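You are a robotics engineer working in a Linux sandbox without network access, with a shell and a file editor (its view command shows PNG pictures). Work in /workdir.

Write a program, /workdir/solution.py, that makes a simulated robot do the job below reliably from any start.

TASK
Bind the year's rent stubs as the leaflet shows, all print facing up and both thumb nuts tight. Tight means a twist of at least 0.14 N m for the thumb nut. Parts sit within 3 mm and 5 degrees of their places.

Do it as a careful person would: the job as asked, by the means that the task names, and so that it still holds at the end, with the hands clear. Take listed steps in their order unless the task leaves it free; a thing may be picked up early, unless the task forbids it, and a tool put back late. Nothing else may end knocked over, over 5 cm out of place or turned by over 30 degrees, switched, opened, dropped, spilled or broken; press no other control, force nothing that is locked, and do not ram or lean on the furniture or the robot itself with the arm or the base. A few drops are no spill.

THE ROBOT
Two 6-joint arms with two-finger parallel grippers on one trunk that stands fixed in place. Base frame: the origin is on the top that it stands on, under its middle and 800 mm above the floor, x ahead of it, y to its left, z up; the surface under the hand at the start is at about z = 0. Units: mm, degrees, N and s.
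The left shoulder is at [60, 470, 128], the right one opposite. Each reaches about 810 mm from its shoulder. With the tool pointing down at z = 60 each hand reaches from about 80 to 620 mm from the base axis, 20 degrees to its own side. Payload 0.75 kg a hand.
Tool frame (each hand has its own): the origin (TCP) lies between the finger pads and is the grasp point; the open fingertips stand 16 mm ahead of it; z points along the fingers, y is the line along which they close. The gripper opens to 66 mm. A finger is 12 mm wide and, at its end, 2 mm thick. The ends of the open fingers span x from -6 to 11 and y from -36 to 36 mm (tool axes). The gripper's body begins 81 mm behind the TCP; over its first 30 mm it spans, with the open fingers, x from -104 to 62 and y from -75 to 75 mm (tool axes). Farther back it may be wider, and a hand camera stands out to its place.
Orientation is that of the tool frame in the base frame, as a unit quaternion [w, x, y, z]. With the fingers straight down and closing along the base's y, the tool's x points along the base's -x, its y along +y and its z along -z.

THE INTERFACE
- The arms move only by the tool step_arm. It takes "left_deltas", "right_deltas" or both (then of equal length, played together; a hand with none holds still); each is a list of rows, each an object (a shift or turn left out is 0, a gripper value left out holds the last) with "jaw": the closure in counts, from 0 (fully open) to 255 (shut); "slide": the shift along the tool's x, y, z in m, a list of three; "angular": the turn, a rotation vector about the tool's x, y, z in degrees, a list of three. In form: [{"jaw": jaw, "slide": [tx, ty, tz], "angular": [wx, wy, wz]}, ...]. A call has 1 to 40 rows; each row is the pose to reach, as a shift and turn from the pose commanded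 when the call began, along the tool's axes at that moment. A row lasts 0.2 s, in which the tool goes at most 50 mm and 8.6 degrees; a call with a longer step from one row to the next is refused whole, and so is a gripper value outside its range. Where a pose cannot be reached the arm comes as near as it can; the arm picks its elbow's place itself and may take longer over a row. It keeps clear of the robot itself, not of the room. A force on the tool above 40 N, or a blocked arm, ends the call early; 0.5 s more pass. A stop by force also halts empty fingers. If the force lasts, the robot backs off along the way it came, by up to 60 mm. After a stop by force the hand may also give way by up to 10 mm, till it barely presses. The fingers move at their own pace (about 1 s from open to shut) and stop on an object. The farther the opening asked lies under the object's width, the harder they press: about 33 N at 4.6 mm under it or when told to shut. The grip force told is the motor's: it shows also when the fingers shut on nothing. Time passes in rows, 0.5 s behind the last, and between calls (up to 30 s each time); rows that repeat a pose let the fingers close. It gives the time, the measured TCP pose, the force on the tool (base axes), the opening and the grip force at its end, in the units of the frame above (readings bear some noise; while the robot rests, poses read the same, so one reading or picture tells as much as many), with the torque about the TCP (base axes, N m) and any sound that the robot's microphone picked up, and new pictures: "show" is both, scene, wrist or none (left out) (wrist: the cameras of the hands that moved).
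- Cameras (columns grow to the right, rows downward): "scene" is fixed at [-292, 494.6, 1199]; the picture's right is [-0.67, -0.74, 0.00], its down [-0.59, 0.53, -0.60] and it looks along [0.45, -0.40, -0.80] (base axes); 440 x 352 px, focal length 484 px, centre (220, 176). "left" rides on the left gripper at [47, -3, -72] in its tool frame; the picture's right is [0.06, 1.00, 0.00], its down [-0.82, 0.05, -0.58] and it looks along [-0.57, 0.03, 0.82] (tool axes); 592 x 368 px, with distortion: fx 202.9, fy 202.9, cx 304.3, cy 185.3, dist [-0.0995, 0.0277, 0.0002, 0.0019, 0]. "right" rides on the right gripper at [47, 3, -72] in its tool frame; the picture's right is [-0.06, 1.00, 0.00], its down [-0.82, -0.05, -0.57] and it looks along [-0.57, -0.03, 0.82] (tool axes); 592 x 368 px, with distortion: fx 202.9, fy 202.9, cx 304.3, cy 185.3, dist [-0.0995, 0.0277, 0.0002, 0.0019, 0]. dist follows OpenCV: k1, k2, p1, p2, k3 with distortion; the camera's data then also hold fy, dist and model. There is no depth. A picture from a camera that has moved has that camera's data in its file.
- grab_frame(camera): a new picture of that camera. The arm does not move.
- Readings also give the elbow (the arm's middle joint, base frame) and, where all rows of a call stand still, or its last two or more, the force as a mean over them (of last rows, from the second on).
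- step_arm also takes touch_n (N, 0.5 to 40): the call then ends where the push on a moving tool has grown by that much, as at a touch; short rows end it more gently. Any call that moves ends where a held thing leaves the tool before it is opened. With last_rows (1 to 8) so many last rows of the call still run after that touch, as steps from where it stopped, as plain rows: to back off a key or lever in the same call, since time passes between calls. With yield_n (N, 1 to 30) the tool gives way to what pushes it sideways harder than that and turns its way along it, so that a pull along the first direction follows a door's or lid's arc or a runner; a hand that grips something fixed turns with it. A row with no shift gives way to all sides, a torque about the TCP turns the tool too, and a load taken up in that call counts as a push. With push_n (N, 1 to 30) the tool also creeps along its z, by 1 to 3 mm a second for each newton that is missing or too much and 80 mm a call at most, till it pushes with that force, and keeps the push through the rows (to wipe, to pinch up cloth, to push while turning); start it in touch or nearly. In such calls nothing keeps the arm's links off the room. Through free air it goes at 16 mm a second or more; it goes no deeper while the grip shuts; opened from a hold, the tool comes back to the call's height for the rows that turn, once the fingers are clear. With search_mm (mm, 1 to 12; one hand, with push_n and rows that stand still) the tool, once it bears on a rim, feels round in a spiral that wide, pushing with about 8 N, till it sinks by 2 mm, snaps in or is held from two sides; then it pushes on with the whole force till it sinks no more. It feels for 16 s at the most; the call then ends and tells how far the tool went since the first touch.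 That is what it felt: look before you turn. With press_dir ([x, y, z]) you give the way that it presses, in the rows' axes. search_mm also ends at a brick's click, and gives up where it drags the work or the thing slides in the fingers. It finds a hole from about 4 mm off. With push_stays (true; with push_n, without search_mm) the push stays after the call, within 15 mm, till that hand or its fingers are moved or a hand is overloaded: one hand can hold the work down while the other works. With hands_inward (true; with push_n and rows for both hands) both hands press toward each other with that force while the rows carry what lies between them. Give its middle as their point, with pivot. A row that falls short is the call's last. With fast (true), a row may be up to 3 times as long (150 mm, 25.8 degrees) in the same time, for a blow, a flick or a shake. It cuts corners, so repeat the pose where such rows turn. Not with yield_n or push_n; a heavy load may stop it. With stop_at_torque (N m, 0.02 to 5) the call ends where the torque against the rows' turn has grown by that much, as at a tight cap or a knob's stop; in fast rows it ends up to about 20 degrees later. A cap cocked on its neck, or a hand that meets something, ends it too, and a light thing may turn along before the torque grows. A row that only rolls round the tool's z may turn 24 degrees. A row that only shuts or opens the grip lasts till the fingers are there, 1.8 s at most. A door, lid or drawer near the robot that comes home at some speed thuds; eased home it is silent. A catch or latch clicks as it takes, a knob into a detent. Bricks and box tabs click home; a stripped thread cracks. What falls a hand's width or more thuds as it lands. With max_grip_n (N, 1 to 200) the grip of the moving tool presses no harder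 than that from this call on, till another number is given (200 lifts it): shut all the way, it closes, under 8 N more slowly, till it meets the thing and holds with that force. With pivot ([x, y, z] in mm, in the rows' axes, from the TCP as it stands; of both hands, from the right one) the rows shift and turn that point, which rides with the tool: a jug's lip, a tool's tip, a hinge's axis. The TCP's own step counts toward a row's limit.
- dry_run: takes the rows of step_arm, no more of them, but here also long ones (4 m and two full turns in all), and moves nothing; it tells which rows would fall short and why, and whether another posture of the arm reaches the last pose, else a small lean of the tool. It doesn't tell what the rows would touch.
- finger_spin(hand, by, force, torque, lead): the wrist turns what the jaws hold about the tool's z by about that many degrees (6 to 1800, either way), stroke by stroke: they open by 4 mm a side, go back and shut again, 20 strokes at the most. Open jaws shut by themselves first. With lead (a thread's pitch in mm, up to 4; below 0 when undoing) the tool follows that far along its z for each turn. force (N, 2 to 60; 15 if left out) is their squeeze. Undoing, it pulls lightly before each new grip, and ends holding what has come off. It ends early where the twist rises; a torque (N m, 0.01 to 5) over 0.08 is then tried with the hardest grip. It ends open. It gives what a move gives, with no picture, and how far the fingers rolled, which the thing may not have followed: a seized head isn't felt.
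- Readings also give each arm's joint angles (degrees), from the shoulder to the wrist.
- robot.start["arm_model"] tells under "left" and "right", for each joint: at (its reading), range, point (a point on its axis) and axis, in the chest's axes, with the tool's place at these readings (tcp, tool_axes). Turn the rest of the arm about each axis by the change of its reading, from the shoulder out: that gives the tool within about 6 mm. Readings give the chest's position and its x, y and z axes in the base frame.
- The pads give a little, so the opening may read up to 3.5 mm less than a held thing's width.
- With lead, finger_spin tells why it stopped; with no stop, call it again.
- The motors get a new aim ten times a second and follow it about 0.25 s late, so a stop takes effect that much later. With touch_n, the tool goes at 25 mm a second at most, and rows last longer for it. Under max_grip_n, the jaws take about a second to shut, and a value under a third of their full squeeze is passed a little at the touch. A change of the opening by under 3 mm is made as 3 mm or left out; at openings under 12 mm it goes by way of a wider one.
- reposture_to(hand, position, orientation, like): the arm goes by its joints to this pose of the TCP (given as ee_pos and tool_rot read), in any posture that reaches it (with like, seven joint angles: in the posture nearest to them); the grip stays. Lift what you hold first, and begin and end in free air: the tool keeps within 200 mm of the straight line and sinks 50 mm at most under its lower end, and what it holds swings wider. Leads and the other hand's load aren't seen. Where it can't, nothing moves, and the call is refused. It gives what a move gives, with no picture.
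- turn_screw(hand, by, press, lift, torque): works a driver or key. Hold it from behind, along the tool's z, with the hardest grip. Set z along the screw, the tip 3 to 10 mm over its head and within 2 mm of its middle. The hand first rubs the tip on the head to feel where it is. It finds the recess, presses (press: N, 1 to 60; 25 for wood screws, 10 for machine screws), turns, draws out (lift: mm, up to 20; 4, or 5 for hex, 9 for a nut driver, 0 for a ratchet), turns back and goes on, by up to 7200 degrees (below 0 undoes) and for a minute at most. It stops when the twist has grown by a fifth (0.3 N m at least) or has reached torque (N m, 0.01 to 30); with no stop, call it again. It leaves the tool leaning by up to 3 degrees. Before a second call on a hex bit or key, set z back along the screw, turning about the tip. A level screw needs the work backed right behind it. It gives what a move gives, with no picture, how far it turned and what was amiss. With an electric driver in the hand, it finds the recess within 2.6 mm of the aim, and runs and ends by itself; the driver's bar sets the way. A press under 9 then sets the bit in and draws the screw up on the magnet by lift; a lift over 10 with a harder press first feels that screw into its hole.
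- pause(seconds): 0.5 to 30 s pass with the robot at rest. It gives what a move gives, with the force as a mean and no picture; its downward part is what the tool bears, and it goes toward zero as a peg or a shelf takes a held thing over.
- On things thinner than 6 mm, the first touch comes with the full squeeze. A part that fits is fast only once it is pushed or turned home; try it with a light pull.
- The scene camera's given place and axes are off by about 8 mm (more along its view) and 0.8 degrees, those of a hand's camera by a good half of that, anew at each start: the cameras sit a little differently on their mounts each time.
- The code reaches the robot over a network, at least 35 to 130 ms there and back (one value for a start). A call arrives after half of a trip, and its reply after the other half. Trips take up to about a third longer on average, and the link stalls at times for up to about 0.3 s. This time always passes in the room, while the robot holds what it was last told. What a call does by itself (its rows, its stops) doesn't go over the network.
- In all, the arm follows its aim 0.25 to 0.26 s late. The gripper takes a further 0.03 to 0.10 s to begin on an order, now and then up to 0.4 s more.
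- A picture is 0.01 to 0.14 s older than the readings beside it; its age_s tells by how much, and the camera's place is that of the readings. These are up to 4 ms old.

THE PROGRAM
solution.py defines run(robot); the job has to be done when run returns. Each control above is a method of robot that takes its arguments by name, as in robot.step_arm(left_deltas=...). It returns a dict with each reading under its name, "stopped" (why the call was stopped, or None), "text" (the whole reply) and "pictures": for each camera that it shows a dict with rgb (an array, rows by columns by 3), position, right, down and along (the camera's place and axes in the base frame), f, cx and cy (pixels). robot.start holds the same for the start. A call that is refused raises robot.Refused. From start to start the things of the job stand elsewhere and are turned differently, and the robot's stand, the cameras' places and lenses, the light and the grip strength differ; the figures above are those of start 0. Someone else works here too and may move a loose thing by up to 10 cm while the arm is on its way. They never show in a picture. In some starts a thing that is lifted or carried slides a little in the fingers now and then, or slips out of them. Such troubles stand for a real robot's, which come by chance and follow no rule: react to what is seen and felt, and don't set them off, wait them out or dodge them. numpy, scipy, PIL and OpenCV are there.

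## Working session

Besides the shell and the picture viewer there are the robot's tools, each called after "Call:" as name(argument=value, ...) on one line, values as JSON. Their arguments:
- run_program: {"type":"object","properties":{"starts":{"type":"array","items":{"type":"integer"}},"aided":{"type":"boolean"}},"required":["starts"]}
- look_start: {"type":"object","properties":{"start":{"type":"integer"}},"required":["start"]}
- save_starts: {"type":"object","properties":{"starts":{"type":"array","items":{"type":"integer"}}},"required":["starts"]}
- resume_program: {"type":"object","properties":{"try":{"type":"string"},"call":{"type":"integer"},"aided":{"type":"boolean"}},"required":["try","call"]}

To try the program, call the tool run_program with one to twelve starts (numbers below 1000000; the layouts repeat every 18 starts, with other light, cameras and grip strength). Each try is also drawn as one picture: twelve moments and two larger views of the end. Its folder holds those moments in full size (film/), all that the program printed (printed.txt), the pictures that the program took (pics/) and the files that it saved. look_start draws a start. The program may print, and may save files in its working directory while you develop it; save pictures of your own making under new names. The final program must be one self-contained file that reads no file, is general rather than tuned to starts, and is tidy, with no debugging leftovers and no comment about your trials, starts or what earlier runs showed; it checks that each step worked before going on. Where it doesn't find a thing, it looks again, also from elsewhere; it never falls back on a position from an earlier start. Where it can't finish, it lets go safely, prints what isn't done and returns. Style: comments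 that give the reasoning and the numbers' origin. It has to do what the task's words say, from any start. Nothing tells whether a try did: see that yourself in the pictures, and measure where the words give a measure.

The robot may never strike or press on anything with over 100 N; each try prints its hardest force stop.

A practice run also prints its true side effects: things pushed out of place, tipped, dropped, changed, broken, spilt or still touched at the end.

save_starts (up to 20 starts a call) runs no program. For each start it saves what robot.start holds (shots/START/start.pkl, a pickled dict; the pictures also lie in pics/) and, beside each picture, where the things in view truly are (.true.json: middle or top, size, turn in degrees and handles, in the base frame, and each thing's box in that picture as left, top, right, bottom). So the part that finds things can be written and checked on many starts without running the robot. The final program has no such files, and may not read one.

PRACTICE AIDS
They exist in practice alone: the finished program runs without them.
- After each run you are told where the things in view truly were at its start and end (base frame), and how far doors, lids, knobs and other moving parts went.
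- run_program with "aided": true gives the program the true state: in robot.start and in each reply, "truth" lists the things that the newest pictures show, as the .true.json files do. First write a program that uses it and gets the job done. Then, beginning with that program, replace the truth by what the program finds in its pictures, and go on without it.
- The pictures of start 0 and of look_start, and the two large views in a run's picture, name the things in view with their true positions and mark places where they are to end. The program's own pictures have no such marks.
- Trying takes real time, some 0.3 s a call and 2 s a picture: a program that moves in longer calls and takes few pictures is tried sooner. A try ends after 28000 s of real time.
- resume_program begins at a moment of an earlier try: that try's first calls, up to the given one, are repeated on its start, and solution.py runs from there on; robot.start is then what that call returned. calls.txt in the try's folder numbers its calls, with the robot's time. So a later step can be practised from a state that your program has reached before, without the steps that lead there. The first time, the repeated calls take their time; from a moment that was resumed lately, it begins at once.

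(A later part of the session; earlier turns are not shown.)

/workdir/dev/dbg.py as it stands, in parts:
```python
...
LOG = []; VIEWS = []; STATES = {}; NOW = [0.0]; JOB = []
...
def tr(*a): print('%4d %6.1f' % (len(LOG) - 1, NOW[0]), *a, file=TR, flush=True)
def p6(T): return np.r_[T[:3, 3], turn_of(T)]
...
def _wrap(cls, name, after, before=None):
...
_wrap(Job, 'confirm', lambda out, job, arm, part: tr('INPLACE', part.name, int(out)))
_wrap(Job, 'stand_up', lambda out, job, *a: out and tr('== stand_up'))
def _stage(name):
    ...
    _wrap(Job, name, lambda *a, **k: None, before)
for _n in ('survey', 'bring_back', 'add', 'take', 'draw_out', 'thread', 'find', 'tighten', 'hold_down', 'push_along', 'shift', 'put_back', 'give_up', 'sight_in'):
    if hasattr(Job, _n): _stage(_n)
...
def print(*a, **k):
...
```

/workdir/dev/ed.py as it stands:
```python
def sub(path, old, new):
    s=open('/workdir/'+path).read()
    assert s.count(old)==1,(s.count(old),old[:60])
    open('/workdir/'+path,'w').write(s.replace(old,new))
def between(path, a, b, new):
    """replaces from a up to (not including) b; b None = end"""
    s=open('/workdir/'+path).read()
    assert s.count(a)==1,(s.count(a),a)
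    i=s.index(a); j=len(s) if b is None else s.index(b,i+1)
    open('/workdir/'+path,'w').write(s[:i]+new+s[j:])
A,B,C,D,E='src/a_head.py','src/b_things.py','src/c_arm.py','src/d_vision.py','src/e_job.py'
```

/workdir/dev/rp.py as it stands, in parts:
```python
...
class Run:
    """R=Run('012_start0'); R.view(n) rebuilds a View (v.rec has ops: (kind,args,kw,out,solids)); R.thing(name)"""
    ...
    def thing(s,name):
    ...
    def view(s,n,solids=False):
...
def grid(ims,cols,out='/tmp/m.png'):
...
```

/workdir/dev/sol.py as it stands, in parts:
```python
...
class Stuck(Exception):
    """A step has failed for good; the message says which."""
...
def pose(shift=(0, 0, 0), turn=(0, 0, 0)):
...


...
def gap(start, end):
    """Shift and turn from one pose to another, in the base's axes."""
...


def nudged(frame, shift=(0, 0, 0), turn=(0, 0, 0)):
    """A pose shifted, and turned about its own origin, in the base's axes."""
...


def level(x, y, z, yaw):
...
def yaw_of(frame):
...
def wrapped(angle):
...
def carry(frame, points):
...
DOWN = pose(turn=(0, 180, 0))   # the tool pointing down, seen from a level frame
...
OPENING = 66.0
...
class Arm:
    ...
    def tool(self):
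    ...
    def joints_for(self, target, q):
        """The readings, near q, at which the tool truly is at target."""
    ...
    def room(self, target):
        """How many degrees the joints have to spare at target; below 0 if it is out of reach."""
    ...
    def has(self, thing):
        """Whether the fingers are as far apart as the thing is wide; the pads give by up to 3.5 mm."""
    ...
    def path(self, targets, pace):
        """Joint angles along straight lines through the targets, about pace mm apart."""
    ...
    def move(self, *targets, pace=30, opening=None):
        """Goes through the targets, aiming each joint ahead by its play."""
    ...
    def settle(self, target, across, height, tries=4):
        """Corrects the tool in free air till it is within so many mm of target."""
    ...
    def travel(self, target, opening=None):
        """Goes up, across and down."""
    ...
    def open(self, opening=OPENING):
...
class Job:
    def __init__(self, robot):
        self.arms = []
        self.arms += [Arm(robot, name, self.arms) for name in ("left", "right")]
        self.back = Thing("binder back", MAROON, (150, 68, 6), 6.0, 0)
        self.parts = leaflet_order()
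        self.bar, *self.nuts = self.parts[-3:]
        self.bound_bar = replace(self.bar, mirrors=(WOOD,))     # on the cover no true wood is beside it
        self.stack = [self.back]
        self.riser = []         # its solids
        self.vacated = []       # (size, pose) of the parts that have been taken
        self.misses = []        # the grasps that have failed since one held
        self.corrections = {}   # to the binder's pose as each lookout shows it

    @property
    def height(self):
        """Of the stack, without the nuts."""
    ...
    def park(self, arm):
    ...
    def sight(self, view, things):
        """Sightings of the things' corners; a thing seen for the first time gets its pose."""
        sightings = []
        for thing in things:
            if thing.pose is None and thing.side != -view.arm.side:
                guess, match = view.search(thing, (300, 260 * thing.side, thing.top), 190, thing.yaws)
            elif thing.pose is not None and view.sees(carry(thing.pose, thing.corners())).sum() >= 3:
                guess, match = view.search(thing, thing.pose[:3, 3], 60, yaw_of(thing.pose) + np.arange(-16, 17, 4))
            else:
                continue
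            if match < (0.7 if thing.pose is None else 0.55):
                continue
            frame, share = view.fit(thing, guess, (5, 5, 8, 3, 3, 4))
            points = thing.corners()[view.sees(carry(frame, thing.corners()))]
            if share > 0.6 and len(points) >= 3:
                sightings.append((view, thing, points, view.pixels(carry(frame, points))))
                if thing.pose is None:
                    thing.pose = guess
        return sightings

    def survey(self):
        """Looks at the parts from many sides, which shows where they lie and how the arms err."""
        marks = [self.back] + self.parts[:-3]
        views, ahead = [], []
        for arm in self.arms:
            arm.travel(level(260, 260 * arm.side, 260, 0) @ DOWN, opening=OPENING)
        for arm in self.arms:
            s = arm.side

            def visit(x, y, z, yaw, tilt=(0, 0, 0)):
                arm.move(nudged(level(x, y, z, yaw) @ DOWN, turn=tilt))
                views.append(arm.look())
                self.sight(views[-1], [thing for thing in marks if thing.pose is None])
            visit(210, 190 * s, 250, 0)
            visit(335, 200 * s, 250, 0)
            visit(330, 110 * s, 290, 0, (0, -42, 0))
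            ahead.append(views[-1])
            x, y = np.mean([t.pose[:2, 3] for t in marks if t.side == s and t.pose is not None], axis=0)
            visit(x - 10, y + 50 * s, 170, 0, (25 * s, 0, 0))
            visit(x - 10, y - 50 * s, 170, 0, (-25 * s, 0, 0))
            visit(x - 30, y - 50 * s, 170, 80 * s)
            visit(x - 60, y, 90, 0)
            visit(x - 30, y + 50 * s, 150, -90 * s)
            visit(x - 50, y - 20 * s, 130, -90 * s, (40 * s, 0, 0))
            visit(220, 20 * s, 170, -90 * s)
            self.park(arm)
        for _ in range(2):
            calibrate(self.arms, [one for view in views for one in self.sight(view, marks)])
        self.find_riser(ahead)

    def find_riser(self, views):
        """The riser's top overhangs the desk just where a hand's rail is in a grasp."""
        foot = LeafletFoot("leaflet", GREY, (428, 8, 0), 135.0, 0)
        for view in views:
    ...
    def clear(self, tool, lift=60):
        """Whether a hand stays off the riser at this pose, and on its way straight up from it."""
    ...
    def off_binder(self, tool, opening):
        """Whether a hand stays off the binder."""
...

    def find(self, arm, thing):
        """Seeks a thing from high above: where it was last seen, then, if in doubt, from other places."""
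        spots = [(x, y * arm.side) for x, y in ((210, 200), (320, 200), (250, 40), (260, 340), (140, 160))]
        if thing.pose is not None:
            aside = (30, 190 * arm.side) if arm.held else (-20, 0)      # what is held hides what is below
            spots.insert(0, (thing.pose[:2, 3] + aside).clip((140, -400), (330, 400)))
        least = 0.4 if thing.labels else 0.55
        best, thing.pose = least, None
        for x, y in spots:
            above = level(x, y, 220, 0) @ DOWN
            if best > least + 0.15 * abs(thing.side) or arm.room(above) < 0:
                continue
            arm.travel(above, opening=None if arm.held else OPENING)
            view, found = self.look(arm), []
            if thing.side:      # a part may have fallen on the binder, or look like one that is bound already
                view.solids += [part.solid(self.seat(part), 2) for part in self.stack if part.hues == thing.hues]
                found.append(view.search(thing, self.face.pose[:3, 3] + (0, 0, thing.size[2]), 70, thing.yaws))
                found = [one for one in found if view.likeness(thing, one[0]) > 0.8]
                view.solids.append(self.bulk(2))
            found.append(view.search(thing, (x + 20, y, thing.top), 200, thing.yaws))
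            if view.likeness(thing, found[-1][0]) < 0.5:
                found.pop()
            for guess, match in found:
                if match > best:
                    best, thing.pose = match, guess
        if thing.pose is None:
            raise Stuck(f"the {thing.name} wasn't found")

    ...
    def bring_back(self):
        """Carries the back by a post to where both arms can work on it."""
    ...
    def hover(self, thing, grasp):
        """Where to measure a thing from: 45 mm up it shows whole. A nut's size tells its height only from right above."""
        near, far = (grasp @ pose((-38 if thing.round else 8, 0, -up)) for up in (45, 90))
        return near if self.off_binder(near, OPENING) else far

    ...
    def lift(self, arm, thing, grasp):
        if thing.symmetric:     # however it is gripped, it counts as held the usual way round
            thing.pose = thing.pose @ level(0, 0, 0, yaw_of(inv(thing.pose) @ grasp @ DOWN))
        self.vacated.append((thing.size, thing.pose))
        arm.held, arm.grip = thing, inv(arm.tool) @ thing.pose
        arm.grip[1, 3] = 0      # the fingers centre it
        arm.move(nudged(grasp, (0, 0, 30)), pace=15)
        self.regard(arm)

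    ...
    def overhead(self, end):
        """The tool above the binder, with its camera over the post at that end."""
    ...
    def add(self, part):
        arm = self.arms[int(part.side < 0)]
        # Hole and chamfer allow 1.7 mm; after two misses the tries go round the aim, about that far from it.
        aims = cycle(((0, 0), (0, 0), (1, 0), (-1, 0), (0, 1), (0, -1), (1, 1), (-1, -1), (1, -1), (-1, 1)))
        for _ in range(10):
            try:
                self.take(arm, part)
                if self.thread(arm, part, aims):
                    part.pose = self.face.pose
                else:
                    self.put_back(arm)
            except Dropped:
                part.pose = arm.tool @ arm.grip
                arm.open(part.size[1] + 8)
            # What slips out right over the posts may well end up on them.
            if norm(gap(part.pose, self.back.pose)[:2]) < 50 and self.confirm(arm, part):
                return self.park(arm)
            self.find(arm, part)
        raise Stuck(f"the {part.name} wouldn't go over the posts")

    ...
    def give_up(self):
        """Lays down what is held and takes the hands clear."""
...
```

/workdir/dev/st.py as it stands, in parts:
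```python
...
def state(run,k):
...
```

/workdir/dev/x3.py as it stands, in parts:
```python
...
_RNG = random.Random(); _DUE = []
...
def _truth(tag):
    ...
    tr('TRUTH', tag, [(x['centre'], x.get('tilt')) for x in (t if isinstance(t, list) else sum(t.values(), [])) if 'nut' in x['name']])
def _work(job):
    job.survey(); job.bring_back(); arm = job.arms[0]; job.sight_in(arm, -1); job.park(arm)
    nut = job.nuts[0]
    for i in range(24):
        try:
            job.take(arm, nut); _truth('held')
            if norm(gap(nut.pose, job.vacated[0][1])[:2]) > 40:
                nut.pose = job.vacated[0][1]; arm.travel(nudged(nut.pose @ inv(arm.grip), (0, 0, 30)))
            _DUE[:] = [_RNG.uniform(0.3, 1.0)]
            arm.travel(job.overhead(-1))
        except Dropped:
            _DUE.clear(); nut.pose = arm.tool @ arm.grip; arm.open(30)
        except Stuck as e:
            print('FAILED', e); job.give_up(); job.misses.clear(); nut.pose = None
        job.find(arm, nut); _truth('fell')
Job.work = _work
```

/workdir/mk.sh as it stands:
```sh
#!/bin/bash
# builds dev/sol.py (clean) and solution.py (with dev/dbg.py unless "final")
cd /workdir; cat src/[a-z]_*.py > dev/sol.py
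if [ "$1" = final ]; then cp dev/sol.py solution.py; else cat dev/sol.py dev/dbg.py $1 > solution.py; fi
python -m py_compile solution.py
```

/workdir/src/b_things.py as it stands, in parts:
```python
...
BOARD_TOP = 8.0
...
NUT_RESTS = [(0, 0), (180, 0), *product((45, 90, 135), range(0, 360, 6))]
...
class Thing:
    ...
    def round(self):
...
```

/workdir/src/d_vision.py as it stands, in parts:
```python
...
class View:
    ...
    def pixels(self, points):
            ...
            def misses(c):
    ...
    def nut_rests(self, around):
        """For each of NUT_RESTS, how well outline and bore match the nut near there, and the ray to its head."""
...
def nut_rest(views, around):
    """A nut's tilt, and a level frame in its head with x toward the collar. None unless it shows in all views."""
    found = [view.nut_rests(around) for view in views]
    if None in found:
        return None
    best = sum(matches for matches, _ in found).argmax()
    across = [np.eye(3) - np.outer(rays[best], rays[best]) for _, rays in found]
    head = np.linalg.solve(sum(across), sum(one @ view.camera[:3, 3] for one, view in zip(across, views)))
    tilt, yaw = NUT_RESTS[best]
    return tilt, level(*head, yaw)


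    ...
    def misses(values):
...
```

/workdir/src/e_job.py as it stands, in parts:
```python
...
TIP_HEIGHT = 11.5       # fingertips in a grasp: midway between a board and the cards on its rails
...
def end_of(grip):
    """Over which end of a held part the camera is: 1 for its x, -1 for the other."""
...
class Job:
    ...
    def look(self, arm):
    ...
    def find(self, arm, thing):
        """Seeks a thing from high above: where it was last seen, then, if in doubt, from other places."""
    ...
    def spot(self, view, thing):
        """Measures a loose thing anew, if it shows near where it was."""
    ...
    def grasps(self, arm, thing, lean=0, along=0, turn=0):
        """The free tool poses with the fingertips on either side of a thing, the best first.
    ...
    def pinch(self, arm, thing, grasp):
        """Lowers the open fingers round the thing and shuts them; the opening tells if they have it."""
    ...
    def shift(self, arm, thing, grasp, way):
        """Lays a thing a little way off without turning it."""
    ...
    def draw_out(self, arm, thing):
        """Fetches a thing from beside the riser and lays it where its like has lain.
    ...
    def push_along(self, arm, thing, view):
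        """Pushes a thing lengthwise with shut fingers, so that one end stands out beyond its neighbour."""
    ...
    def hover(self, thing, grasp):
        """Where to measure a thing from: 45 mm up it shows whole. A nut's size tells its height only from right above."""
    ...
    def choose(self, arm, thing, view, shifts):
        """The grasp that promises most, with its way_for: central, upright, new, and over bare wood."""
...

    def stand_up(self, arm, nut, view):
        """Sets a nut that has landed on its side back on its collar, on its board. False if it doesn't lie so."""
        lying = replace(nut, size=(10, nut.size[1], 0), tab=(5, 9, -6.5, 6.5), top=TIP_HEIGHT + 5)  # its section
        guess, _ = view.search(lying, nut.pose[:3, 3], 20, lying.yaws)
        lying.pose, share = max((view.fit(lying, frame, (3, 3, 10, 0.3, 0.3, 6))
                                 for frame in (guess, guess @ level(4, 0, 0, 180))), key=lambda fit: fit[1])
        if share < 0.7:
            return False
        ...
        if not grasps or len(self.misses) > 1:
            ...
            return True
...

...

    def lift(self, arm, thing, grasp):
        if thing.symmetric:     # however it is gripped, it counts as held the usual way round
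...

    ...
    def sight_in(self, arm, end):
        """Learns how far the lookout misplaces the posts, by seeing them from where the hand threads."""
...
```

```bash
cd /workdir; cat > /tmp/nr2.py <<'E'
import sys,glob,re; sys.path.insert(0,'dev')
from rp import *
T=np.array(NUT_RESTS)[:,0]
ims=[]
def crop(v,p,txt):
    u=v.pixels(p); im=cv2.resize(cv2.getRectSubPix(v.rgb,(80,80),tuple(map(float,u))),None,fx=2,fy=2,interpolation=cv2.INTER_CUBIC); cv2.putText(im,txt,(2,12),0,.4,(0,255,0)); return im
for run in ['034_start12','034_start15']+sorted(x.split('/')[-1] for x in glob.glob('runs/03[12]*')):
    R=Run(run); o=[]
    for n,r in enumerate(R.V[:-1]):
        h=R.V[n+1]
        if not r['held'] and h['held'] and 'nut' in h['held'] and r['ops']:
            f=max([x[3] for x in r['ops'] if x[0]=='fit'],key=lambda x:x[1])[0]
            v=R.view(n); a=v.nut_rests(f[:3,3]-(0,0,5)); w=R.view(n+1); b=w.nut_rests((w.tool@h['grip'])[:3,3]-(0,0,5))
            t=R.L[h['call']][2].get('truth'); tt=0
            if t: tt=max([x for x in t if 'nut' in x['name']],key=lambda x:x['centre'][2])['tilt']
            if a is None or b is None: o.append(f'{tt}:None'); continue
            m=a[0]+b[0]; k=m.argmax()
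            o.append(f'{tt}:{T[k]}({100*(m[k]-m[T!=T[k]].max()):.0f})')
            if abs(tt-T[k])>25:
                ims+= [crop(R.view(n),f[:3,3],f'{run[1:3]}s{run[9:]} v{n} t{tt} {T[a[0].argmax()]}'),crop(w,(w.tool@h['grip'])[:3,3],f'{T[b[0].argmax()]}')]
    print(run,*o)
grid(ims,6)
E
./mk.sh; python /tmp/nr2.py
```

```text
034_start12 0:0(7) 0:180(0) 0:0(7) 0:0(7) 180:180(7) 180:180(6) 179:45(4) 0:180(2) 0:180(7) 0:180(7) 0:180(7) 0:180(7) 0:180(2)
034_start15 0:180(4) 0:0(6) 5:0(5) 0:0(5) 180:0(0) 180:180(7) 180:180(8) 180:180(7) 180:180(7) 180:180(6) 45:45(10) 40:45(6) 135:135(2) 180:180(7)
031_start1 0:180(2) 0:0(7)
031_start2 0:0(10) 0:0(9) 0:0(9)
031_start3 0:0(9) 0:0(8)
031_start5 0:0(7) 0:0(9)
031_start6 0:0(6) 0:0(8) 0:0(7) 0:0(8) 0:0(7) 0:0(6)
031_start9 0:0(7) 0:0(7)
032_start10 0:0(5) 0:0(4) 0:0(7) 0:0(7) 0:0(7) 0:0(6) 0:0(6) 0:0(6) 0:0(6) 0:0(6)
032_start11 0:0(4) 0:0(5)
032_start7 0:0(6) 0:0(5) 0:0(6) 0:0(6) 0:0(8) 45:45(11) 90:90(6)
032_start8 0:0(4) 0:180(2) 0:0(5) 0:0(5)
```

View /tmp/m.png

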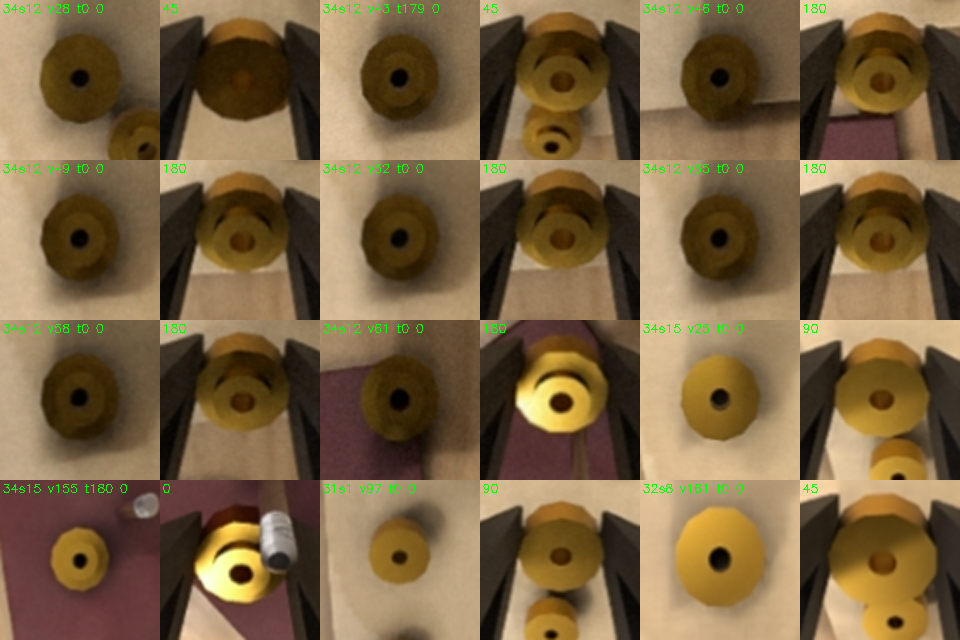

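```bash
cd /workdir && ls shots | head -30; ls shots/1 shots/1/pics; python - <<'E'
import sys; sys.path.insert(0,'dev')
from rp import *
import glob,json
ims=[cv2.resize(cv2.imread(glob.glob(f'shots/{s}/pics/*scene.png')[0])[60:300,60:380,::-1],None,fx=1.4,fy=1.4,interpolation=cv2.INTER_CUBIC) for s in (1,4,8,12,15,17)]
grid(ims,3)
t=json.load(open(glob.glob('shots/12/pics/*scene*true.json')[0]))
for x in (t if isinstance(t,list) else t['things']): print({k:v for k,v in x.items() if k!='box'})
E
```

```text
0
1
10
11
12
13
14
15
16
17
2
3
4
5
6
7
8
9
shots/1:
pics
start.pkl

shots/1/pics:
000_left.json
000_left.png
000_left.true.json
000_right.json
000_right.png
000_right.true.json
000_scene.json
000_scene.png
000_scene.true.json
{'name': 'binder back', 'centre': [296.0, -22.0, 37.0], 'size': [150.0, 68.0, 75.0], 'yaw': -96.0, 'tilt': 0, 'foot_top_z': [0.0, 75.0]}
{'name': 'stub block', 'centre': [345.0, 306.0, 14.0], 'size': [120.0, 52.0, 11.0], 'yaw': -83.0, 'tilt': 0, 'foot_top_z': [8.0, 19.0]}
{'name': 'divider', 'centre': [417.0, -321.0, 16.0], 'size': [129.0, 52.0, 2.0], 'yaw': -79.0, 'tilt': 0, 'foot_top_z': [15.0, 17.0]}
{'name': 'stub block', 'centre': [278.0, 161.0, 14.0], 'size': [120.0, 52.0, 11.0], 'yaw': -83.0, 'tilt': 0, 'foot_top_z': [8.0, 19.0]}
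{'name': 'divider', 'centre': [309.0, -204.0, 16.0], 'size': [129.0, 52.0, 2.0], 'yaw': -79.0, 'tilt': 0, 'foot_top_z': [15.0, 17.0]}
{'name': 'stub block', 'centre': [361.0, 171.0, 14.0], 'size': [120.0, 52.0, 11.0], 'yaw': -83.0, 'tilt': 0, 'foot_top_z': [8.0, 19.0]}
{'name': 'divider', 'centre': [390.0, -187.0, 16.0], 'size': [129.0, 52.0, 2.0], 'yaw': -79.0, 'tilt': 0, 'foot_top_z': [15.0, 17.0]}
{'name': 'stub block', 'centre': [262.0, 297.0, 14.0], 'size': [120.0, 52.0, 11.0], 'yaw': -83.0, 'tilt': 0, 'foot_top_z': [8.0, 19.0]}
{'name': 'divider', 'centre': [336.0, -337.0, 16.0], 'size': [129.0, 52.0, 2.0], 'yaw': -79.0, 'tilt': 0, 'foot_top_z': [15.0, 17.0]}
{'name': 'binder cover', 'centre': [227.0, -216.0, 17.0], 'size': [120.0, 52.0, 3.0], 'yaw': -79.0, 'tilt': 0, 'foot_top_z': [15.0, 18.0]}
{'name': 'clamp bar', 'centre': [180.0, 287.0, 17.0], 'size': [112.0, 14.0, 4.0], 'yaw': -83.0, 'tilt': 0, 'foot_top_z': [15.0, 19.0]}
{'name': 'thumb nut', 'centre': [192.0, 187.0, 15.0], 'size': [22.0, 22.0, 14.0], 'yaw': -83.0, 'tilt': 0, 'foot_top_z': [8.0, 22.0]}
{'name': 'thumb nut', 'centre': [216.0, 136.0, 15.0], 'size': [22.0, 22.0, 14.0], 'yaw': -79.0, 'tilt': 0, 'foot_top_z': [8.0, 22.0]}
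{'name': 'stub board', 'centre': [271.0, 227.0, 8.0], 'size': [275.0, 222.0, 15.0], 'yaw': -83.0, 'tilt': 0, 'foot_top_z': [0.0, 15.0]}
{'name': 'binder leaflet', 'centre': [617.0, 33.0, 268.0], 'size': [420.0, 193.0, 265.0], 'yaw': -81.0, 'tilt': 0, 'foot_top_z': [135.0, 400.0]}
{'name': 'divider board', 'centre': [322.0, -268.0, 8.0], 'size': [280.0, 222.0, 15.0], 'yaw': -79.0, 'tilt': 0, 'foot_top_z': [0.0, 15.0]}
```

View /tmp/m.png

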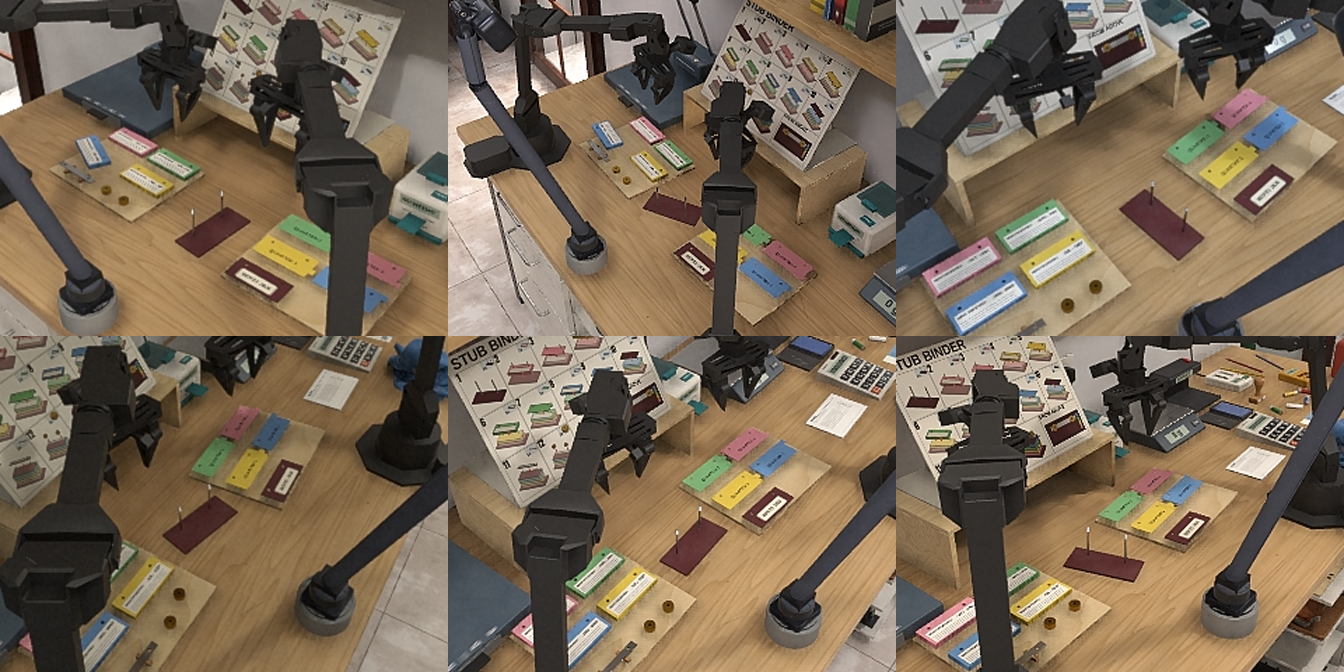

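```bash
cd /workdir && python - <<'E'
import sys; sys.path.insert(0,'dev')
from ed import *
between(E,'    def stand_up(self, arm, nut, view):','    def lift(self, arm, thing, grasp):','''    def examine(self, arm, nut):
        """Views of a nut: at a slant from the side away from the binder, and from right above."""
        pairs = [[level(*nut.pose[:3, 3], yaw) @ DOWN @ pose((x, 0, -up)) for x in (up - 5, -38)]
                 for up in (50, 95) for yaw in range(0, 360, 30)]
        for pair in sorted(pairs, key=lambda pair: 3 * pair[0][2, 3] - norm(gap(pair[0], self.back.pose)[:2])):
            if all(self.free(arm, nudged(tool, (0, 0, -10)), OPENING) for tool in pair):
                for tool in pair:
                    arm.travel(tool, opening=OPENING)
                    yield arm.look()
                return
        raise Stuck(f"the {nut.name} is out of reach")

    def right_up(self, arm, nut):
        """True if a nut stands on its collar. If not, it is laid on the emptied board, turned toward upright.

        By leaning one way to take it and the other way to lay it down, the hand turns it by 80 degrees
        at a time. From 38 degrees off upright it falls onto its collar.
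        """
        views, expected = list(self.examine(arm, nut)), nut.pose[:3, 3] - (0, 0, 5)
        tilt, frame = nut_rest(views, expected)
        nut.pose = None if frame is None else level(*frame[:3, 3] + (0, 0, 5), -90)
        if frame is None or norm(frame[:3, 3] - expected) > 12:
            return False
        if tilt == 0:
            return True
        # Unless it lies upside down, only a grasp square to its axis holds, and there is room for a deeper one.
        length, depth = (nut.size[0], 4) if tilt == 180 else (10, 7)
        head, board = replace(nut, size=(length, *nut.size[1:]), top=TIP_HEIGHT + depth, pose=frame), self.boards[arm]
        leaning = [grasp for lean in (40, -40) for grasp in self.grasps(arm, head, lean, 3)
                   if grasp[:3, 2] @ frame[:3, 0] > 0 and self.free(arm, grasp, 32)]
        if leaning and norm(gap(frame, board)[:2]) < 30 and len(self.misses) < 2:
            grasp = max(leaning, key=arm.room)
        else:
            grasp, _ = self.choose(arm, head, views[1], 0)
        if grasp is None or len(self.misses) > 3:
            self.push_along(arm, head, views[1])
            nut.pose = None
            return False
        arm.travel(nudged(grasp, (0, 0, 25)), opening=32)
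        if self.pinch(arm, head, grasp):
            if head.round:
                frame = level(*frame[:3, 3], np.degrees(np.arctan2(-grasp[0, 1], grasp[1, 1])))
            hold = inv(frame) @ grasp
            turn = min(tilt, 40 + np.degrees(np.arcsin(hold[0, 2])))
            ends = [board @ level(0, 0, 12.5, yaw) @ pose(turn=(0, turn, 0)) @ hold for yaw in (90, -90, 60, -120)]
            end = next((end for end in ends if self.free(arm, end, 32)), grasp)
            arm.travel(nudged(end, (0, 0, 12)))
            arm.settle(nudged(end, (0, 0, 10)), 3, 1.5)
            arm.move(end, pace=5)
            nut.pose = level(*carry(end @ inv(hold), (0, 0, 0)), -90) if arm.has(nut) else None
            arm.open(32)
        return False

    def take(self, arm, thing):
        """Picks a thing up from wherever it lies now. False if it has got out of that arm's sight or reach."""
        shifts = 0
        for _ in range(20):
            if thing.pose is None and not self.find(arm, thing):
                return False
            if arm.room(level(*thing.pose[:3, 3] + (0, -40 * arm.side, 60), 0) @ DOWN) < 0:
                return False
            aimed = self.grasps(arm, thing)
            if not aimed:
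                self.draw_out(arm, thing)
                continue
            if thing.round and self.nut_fell and not self.right_up(arm, thing):
                continue
            arm.travel(self.hover(thing, aimed[0]), opening=OPENING)
            view = arm.look()
            if not self.spot(view, thing):
                self.find(arm, thing)
                continue
            if not any(norm(gap(aimed[0], grasp)) < 12 for grasp in self.grasps(arm, thing)):
                continue        # it is measured best from right above
            grasp, way = self.choose(arm, thing, view, shifts)
            if grasp is None or len(self.misses) > 3:
                self.push_along(arm, thing, view)
            elif way.any():
                self.shift(arm, thing, grasp, way)
                shifts += 1
            elif not thing.symmetric and (arm.name, end_of(inv(grasp) @ thing.pose)) not in self.corrections:
                self.sight_in(arm, arm.side)        # it can only be taken the other way round
            elif self.pinch(arm, thing, grasp):
                self.lift(arm, thing, grasp)
                return True
        raise Stuck(f"the {thing.name} couldn't be picked up")

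''')
E
grep -n "self.find(" src/e_job.py
```

```text
227:            self.find(arm, back)
234:            self.find(self.arms[0], back)
455:            if thing.pose is None and not self.find(arm, thing):
468:                self.find(arm, thing)
516:        self.find(arm, face)
642:            self.find(arm, part)
```

```bash
cd /workdir && python - <<'E'
import sys; sys.path.insert(0,'dev')
from ed import *
sub(E,'''        if thing.pose is None:
            raise Stuck(f"the {thing.name} wasn't found")
''','''        if thing.pose is None and not thing.side:       # a part is left to the other arm to seek
            raise Stuck("the binder wasn't found")
''')
sub(E,'''            if thing.pose is None and not self.find(arm, thing):
                return False
            if arm.room(level(*thing.pose[:3, 3] + (0, -40 * arm.side, 60), 0) @ DOWN) < 0:
                return False
''','''            if thing.pose is None:
                self.find(arm, thing)
            if thing.pose is None or arm.room(level(*thing.pose[:3, 3] + (0, -40 * arm.side, 60), 0) @ DOWN) < 0:
                return False
''')
sub(E,'''        arm = self.arms[int(part.side < 0)]
        # Hole''','''        arm, other = self.arms[::part.side]
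        # Hole''')
sub(E,'''                self.take(arm, part)
                if self.thread''','''                if not self.take(arm, part):
                    self.park(arm)
                    arm, other = other, arm
                    continue
                if self.thread''')
sub(E,'''            self.find(arm, part)
        raise Stuck(f"the {part.name} wouldn't go over the posts")''','''            self.nut_fell |= part.round
            self.find(arm, part)
        raise Stuck(f"the {part.name} couldn't be brought over the posts")''')
sub(E,'''        self.corrections = {}   # to the binder's pose as each lookout shows it
''','''        self.corrections = {}   # to the binder's pose as each lookout shows it
        self.boards = {}        # the middle of the board on each side
        self.nut_fell = False   # from then on, no nut is trusted to stand upright
''')
sub(E,'self.boards[arm]','self.boards[arm.side]')
sub(E,'''        self.find_riser(ahead)
''','''        self.find_riser(ahead)
        for side in (1, -1):    # the four coloured parts lie on the far two thirds of their board
            x, y = np.mean([t.pose[:2, 3] for t in self.parts[:8] if t.side == side and t.pose is not None], axis=0)
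            self.boards[side] = level(x - 30, y, BOARD_TOP, 0)
''')
sub(E,'''    def find(self, arm, thing):''','''    def free(self, arm, tool, opening):
        return self.clear(tool) and self.off_binder(tool, opening) and arm.room(tool) > 3

    def find(self, arm, thing):''')
sub(E,'return near if self.off_binder(near, OPENING) else far','return near if self.off_binder(nudged(near, (0, 0, -10)), OPENING) else far')
sub(E,'yaw_of(inv(thing.pose) @ grasp @ DOWN))','yaw_of(inv(thing.pose) @ grasp @ DOWN) + 90 * arm.side - 90)')
sub(D,'''None unless it shows in all views."""''','''Nones unless it shows in all views."""''')
sub(D,'''    if None in found:
        return None
''','''    if None in found:
        return None, None
''')
sub('dev/dbg.py',"""_wrap(Job, 'stand_up', lambda out, job, *a: out and tr('== stand_up'))""","""_nut_rest = nut_rest
def nut_rest(views, around):
    out = _nut_rest(views, around); f = [v.nut_rests(around) for v in views]; T = np.array(NUT_RESTS)[:, 0]
    for v in views: v.rec['nut'] = around
    if out[0] is None: tr('REST v%d None' % views[0].rec['n'])
    else:
        m = f[0][0] + f[1][0]; tr('REST v%d' % views[0].rec['n'], out[0], p6(out[1])[[0, 1, 2, 5]], 'from', around, {t: round(100 * (m[T == t].max() - m.max())) for t in (0, 45, 90, 135, 180)}, '%.2f' % m.max())
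    t = [e[2]['truth'] for e in LOG if e[2].get('truth')]
    if t: tr('TRUTH', [(x['centre'], x.get('tilt')) for x in t[-1] if 'nut' in x['name']])
    return out""")
sub('dev/dbg.py',"'give_up', 'sight_in')","'give_up', 'sight_in', 'right_up')")
between('dev/x3.py','def _work(job):','Job.work = _work','''def _work(job):
    job.survey(); job.bring_back(); arm, other = job.arms; job.sight_in(arm, -1); job.park(arm)
    for part in job.parts[0:8:2]: job.add(part)
    nut = job.nuts[0]; failed = 0
    for i in range(16):
        try:
            if not job.take(arm, nut):
                tr('SWAP'); job.park(arm); arm, other = other, arm; continue
            _truth('held')
            if arm.side < 0: arm.travel(job.overhead(1))
            else: arm.travel(level(200, 170, 40, -90) @ DOWN)
            _DUE[:] = [_RNG.uniform(0.3, 1.0)]
            arm.travel(job.overhead(-1) if arm.side > 0 else level(290, 10, 120, 0) @ DOWN)
            raise Dropped
        except Dropped:
            _DUE.clear(); nut.pose = arm.tool @ arm.grip; arm.open(30); job.nut_fell = True
        except Stuck as e:
            print('FAILED', e); job.give_up(); job.misses.clear(); nut.pose = None; failed += 1
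            if failed > 1: break
        if arm.side < 0: job.park(arm); arm, other = other, arm
        job.find(arm, nut); _truth('fell')
''')
E
./mk.sh; cat dev/st.py; cat > /tmp/lean.py <<'E'
import sys; sys.path.insert(0,'dev')
from rp import *
from st import *
for run in ('031_start1','031_start2','031_start9','032_start8','032_start10','031_start5'):
    R,job=state(run,1); arm=job.arms[0]
    x,y=np.mean([t.pose[:2,3] for t in job.parts[:8:2]],axis=0); board=level(x-30,y,8,0)
    R2,job2=state(run,10); job.stack=[job.back]+job.parts[:10]; job.back.pose=job2.back.pose
    print(run,board[:2,3],job.back.pose[:2,3])
    for yaw in (90,60,45,120,0):
        for flip in (0,180):
            o=[]
            for lean in (-40,-20,0,20,40):
                t=board@level(0,0,12.5,yaw)@pose(turn=(0,lean,0))@level(0,0,10,flip)@DOWN
                q=wrapped(arm.joints_for(t,arm.rest)); o.append('%s%s%3.0f(%4.0f %4.0f %4.0f)'%('R '[int(job.clear(t))],'B '[int(job.off_binder(t,32))],arm.room(t),*q[3:]))
            print('  ',yaw,flip,*o)
E
python /tmp/lean.py | head -34
```

```text
import sys; sys.path.insert(0,'/workdir/dev')
from rp import *
import __main__
def state(run,k):
    R=Run(run); job=R.job
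    name,call,blob=list(R.S.values())[k]
    class U(pickle.Unpickler):
        def find_class(s,m,n):
            return getattr(sol,n) if hasattr(sol,n) and not m.startswith('numpy') else super().find_class(m,n)
    import io
    arms,poses,n,rest=U(io.BytesIO(blob)).load()
    for arm,d in zip(job.arms,arms): arm.__dict__.update(d)
    for th,p in zip([job.back]+job.parts,poses): th.pose=p
    job.stack=([job.back]+job.parts)[:n]; job.__dict__.update(rest)
    return R,job
if __name__=='__main__':
  for run in ('028_start1','028_start2','028_start9','028_start14'):
    R,job=state(run,1)
    for t in job.parts[4:6]:
        arm=job.arms[int(t.side<0)]
        print(run,t.name,p6(t.pose), 'normal',len(job.grasps(arm,t)), 'riser d', (job.riser[0]@np.r_[t.pose[:3,3],1])[1])
        for lean in (30,35,40,45,50,55,60,65):
            depth = TIP_HEIGHT - t.top + 3 * abs(np.sin(np.radians(lean)))
            gs = [t.pose @ level(0, 0, depth, yaw + 90 - 90 * arm.side) @ DOWN @ pose(turn=(0, lean, 0)) @ pose((0, 0, -FINGERTIP)) for yaw in (0, 180)]
            print('  ',lean,[(('in' if arm.side*g[1,2]>0 else 'out'),round(arm.room(g)),job.clear(g,10),job.clear(g,0)) for g in gs])
031_start1 [323.72 293.24] [206.34  18.52]
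   90 0    26( -27   84  149)    35( -18   67  140)    52(  -2   51  123)    46(  26   42   90)    40(  58   48   52)
   90 180    42( -27   84  -31)    56( -18   67  -40)    54(  -2   51  -57)    46(  26   42  -90)    40(  58   48 -128)
   60 0    38( -40   70  137)    56( -25   58  119)    54(  -2   51   93)    53(  23   54   64)    55(  40   65   43)
   60 180    52( -40   70  -43)    56( -25   58  -61)    54(  -2   51  -87)    53(  23   54 -116)    38(  40   65 -137)
   45 0    43( -48   62  132)    52( -28   52  108)    54(  -2   51   78)    57(  19   60   53)    51(  33   73   38)
   45 180    52( -48   62  -48)    52( -28   52  -72)    54(  -2   51 -102)    48(  19   60 -127)    33(  33   73 -142)
   120 0    11( -14   93  164)    14( -10   73  161)    22(  -2   51  153)    40(  20   30  128)    28(  85   26   56)
   120 180    33( -14   93  -16)    53( -10   73  -19)    54(  -2   51  -27)    40(  20   30  -52)    28(  85   26 -123)
   0 0    31( -79   33  120)    41( -28   33   62)    54(  -2   51   33)    53(   8   71   22) R  35(  13   91   18)
   0 180    31( -80   33  -60)    41( -28   33 -118)    28(  -2   51 -147)    17(   8   71 -158)    13(  13   91 -162)
031_start2 [303.58 269.64] [206.24  21.36]
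   90 0    22( -19   85  153)    29( -11   67  146)    46(   4   50  129)    44(  32   39   96)    37(  67   44   54)
   90 180    41( -19   85  -27)    56( -11   67  -34)    53(   3   50  -50)    44(  32   39  -83)    37(  67   44 -126)
   60 0    35( -32   72  140)    50( -18   59  125)    53(   4   50   99)    51(  29   52   69)    52(  48   62   46)
   60 180    52( -32   72  -40)    57( -18   59  -55)    53(   3   50  -80)    51(  29   52 -111)    41(  48   62 -134)
   45 0    40( -39   64  135)    53( -21   53  114)    53(   4   50   84)    55(  26   57   58)    53(  41   70   41)
   45 180    54( -39   64  -45)    53( -22   53  -66)    53(   3   50  -95)    53(  26   57 -122)    36(  41   70 -139)
   120 0     7(  -6   93  168)     9(  -2   72  166)    15(   4   50  160)    37(  23   28  138)    26(  99   21   56)
   120 180    33(  -6   93  -12)    53(  -2   72  -14)    53(   4   50  -20)    39(  23   28  -42)    26(  99   21 -124)
   0 0    32( -69   36  123)    42( -24   35   71)    53(   4   50   39) R  55(  15   70   27) R  37(  21   89   22)
   0 180    32( -69   37  -56)    42( -24   35 -109)    35(   3   50 -140)    22(  15   70 -153)    17(  21   89 -158)
031_start9 [355.25 225.88] [205.48 -14.33]
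   90 0    29( -20   91  146)    35( -11   72  140)    48(   3   54  127)    58(  29   41   99)    50(  65   42   60)
   90 180    35( -20   91  -34)    46( -11   73  -40)    55(   3   54  -53)    58(  29   41  -80)    50(  65   42 -120)
   60 0    43( -32   75  132)    51( -18   63  118)    55(   3   54   97)    54(  28   55   72)    49(  48   63   50)
   60 180    43( -33   75  -48)    51( -18   63  -62)    55(   3   54  -83)    54(  28   55 -108)    46(  48   63 -129)
   45 0    48( -39   66  126)    54( -21   56  107)    55(   3   54   82)    52(  25   61   60)    44(  41   73   45)
   45 180    48( -39   66  -54)    54( -21   57  -73)    55(   3   54  -98)    52(  25   61 -120)    40(  41   73 -135)
   120 0    11(  -7  102  164)    13(  -3   78  162)    18(   3   54  157)    35(  20   30  140)    39(  92   18   64)
   120 180    24(  -7  102  -16)    43(  -3   79  -18)    55(   3   54  -23)    52(  19   30  -40)    39(  92   18 -115)
   0 0    45( -66   34  112)    56( -21   37   63)    55(   3   54   37)    45(  14   75   27) R  30(  22   96   23)
   0 180    45( -66   34  -68)    56( -21   37 -117)    32(   3   54 -143)    22(  14   75 -153)    18(  22   96 -157)
032_start8 [224.2  244.34] [204.97 -39.73]
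```

```bash
cd /workdir && ./mk.sh dev/x3.py
```

```text
(no output)
```

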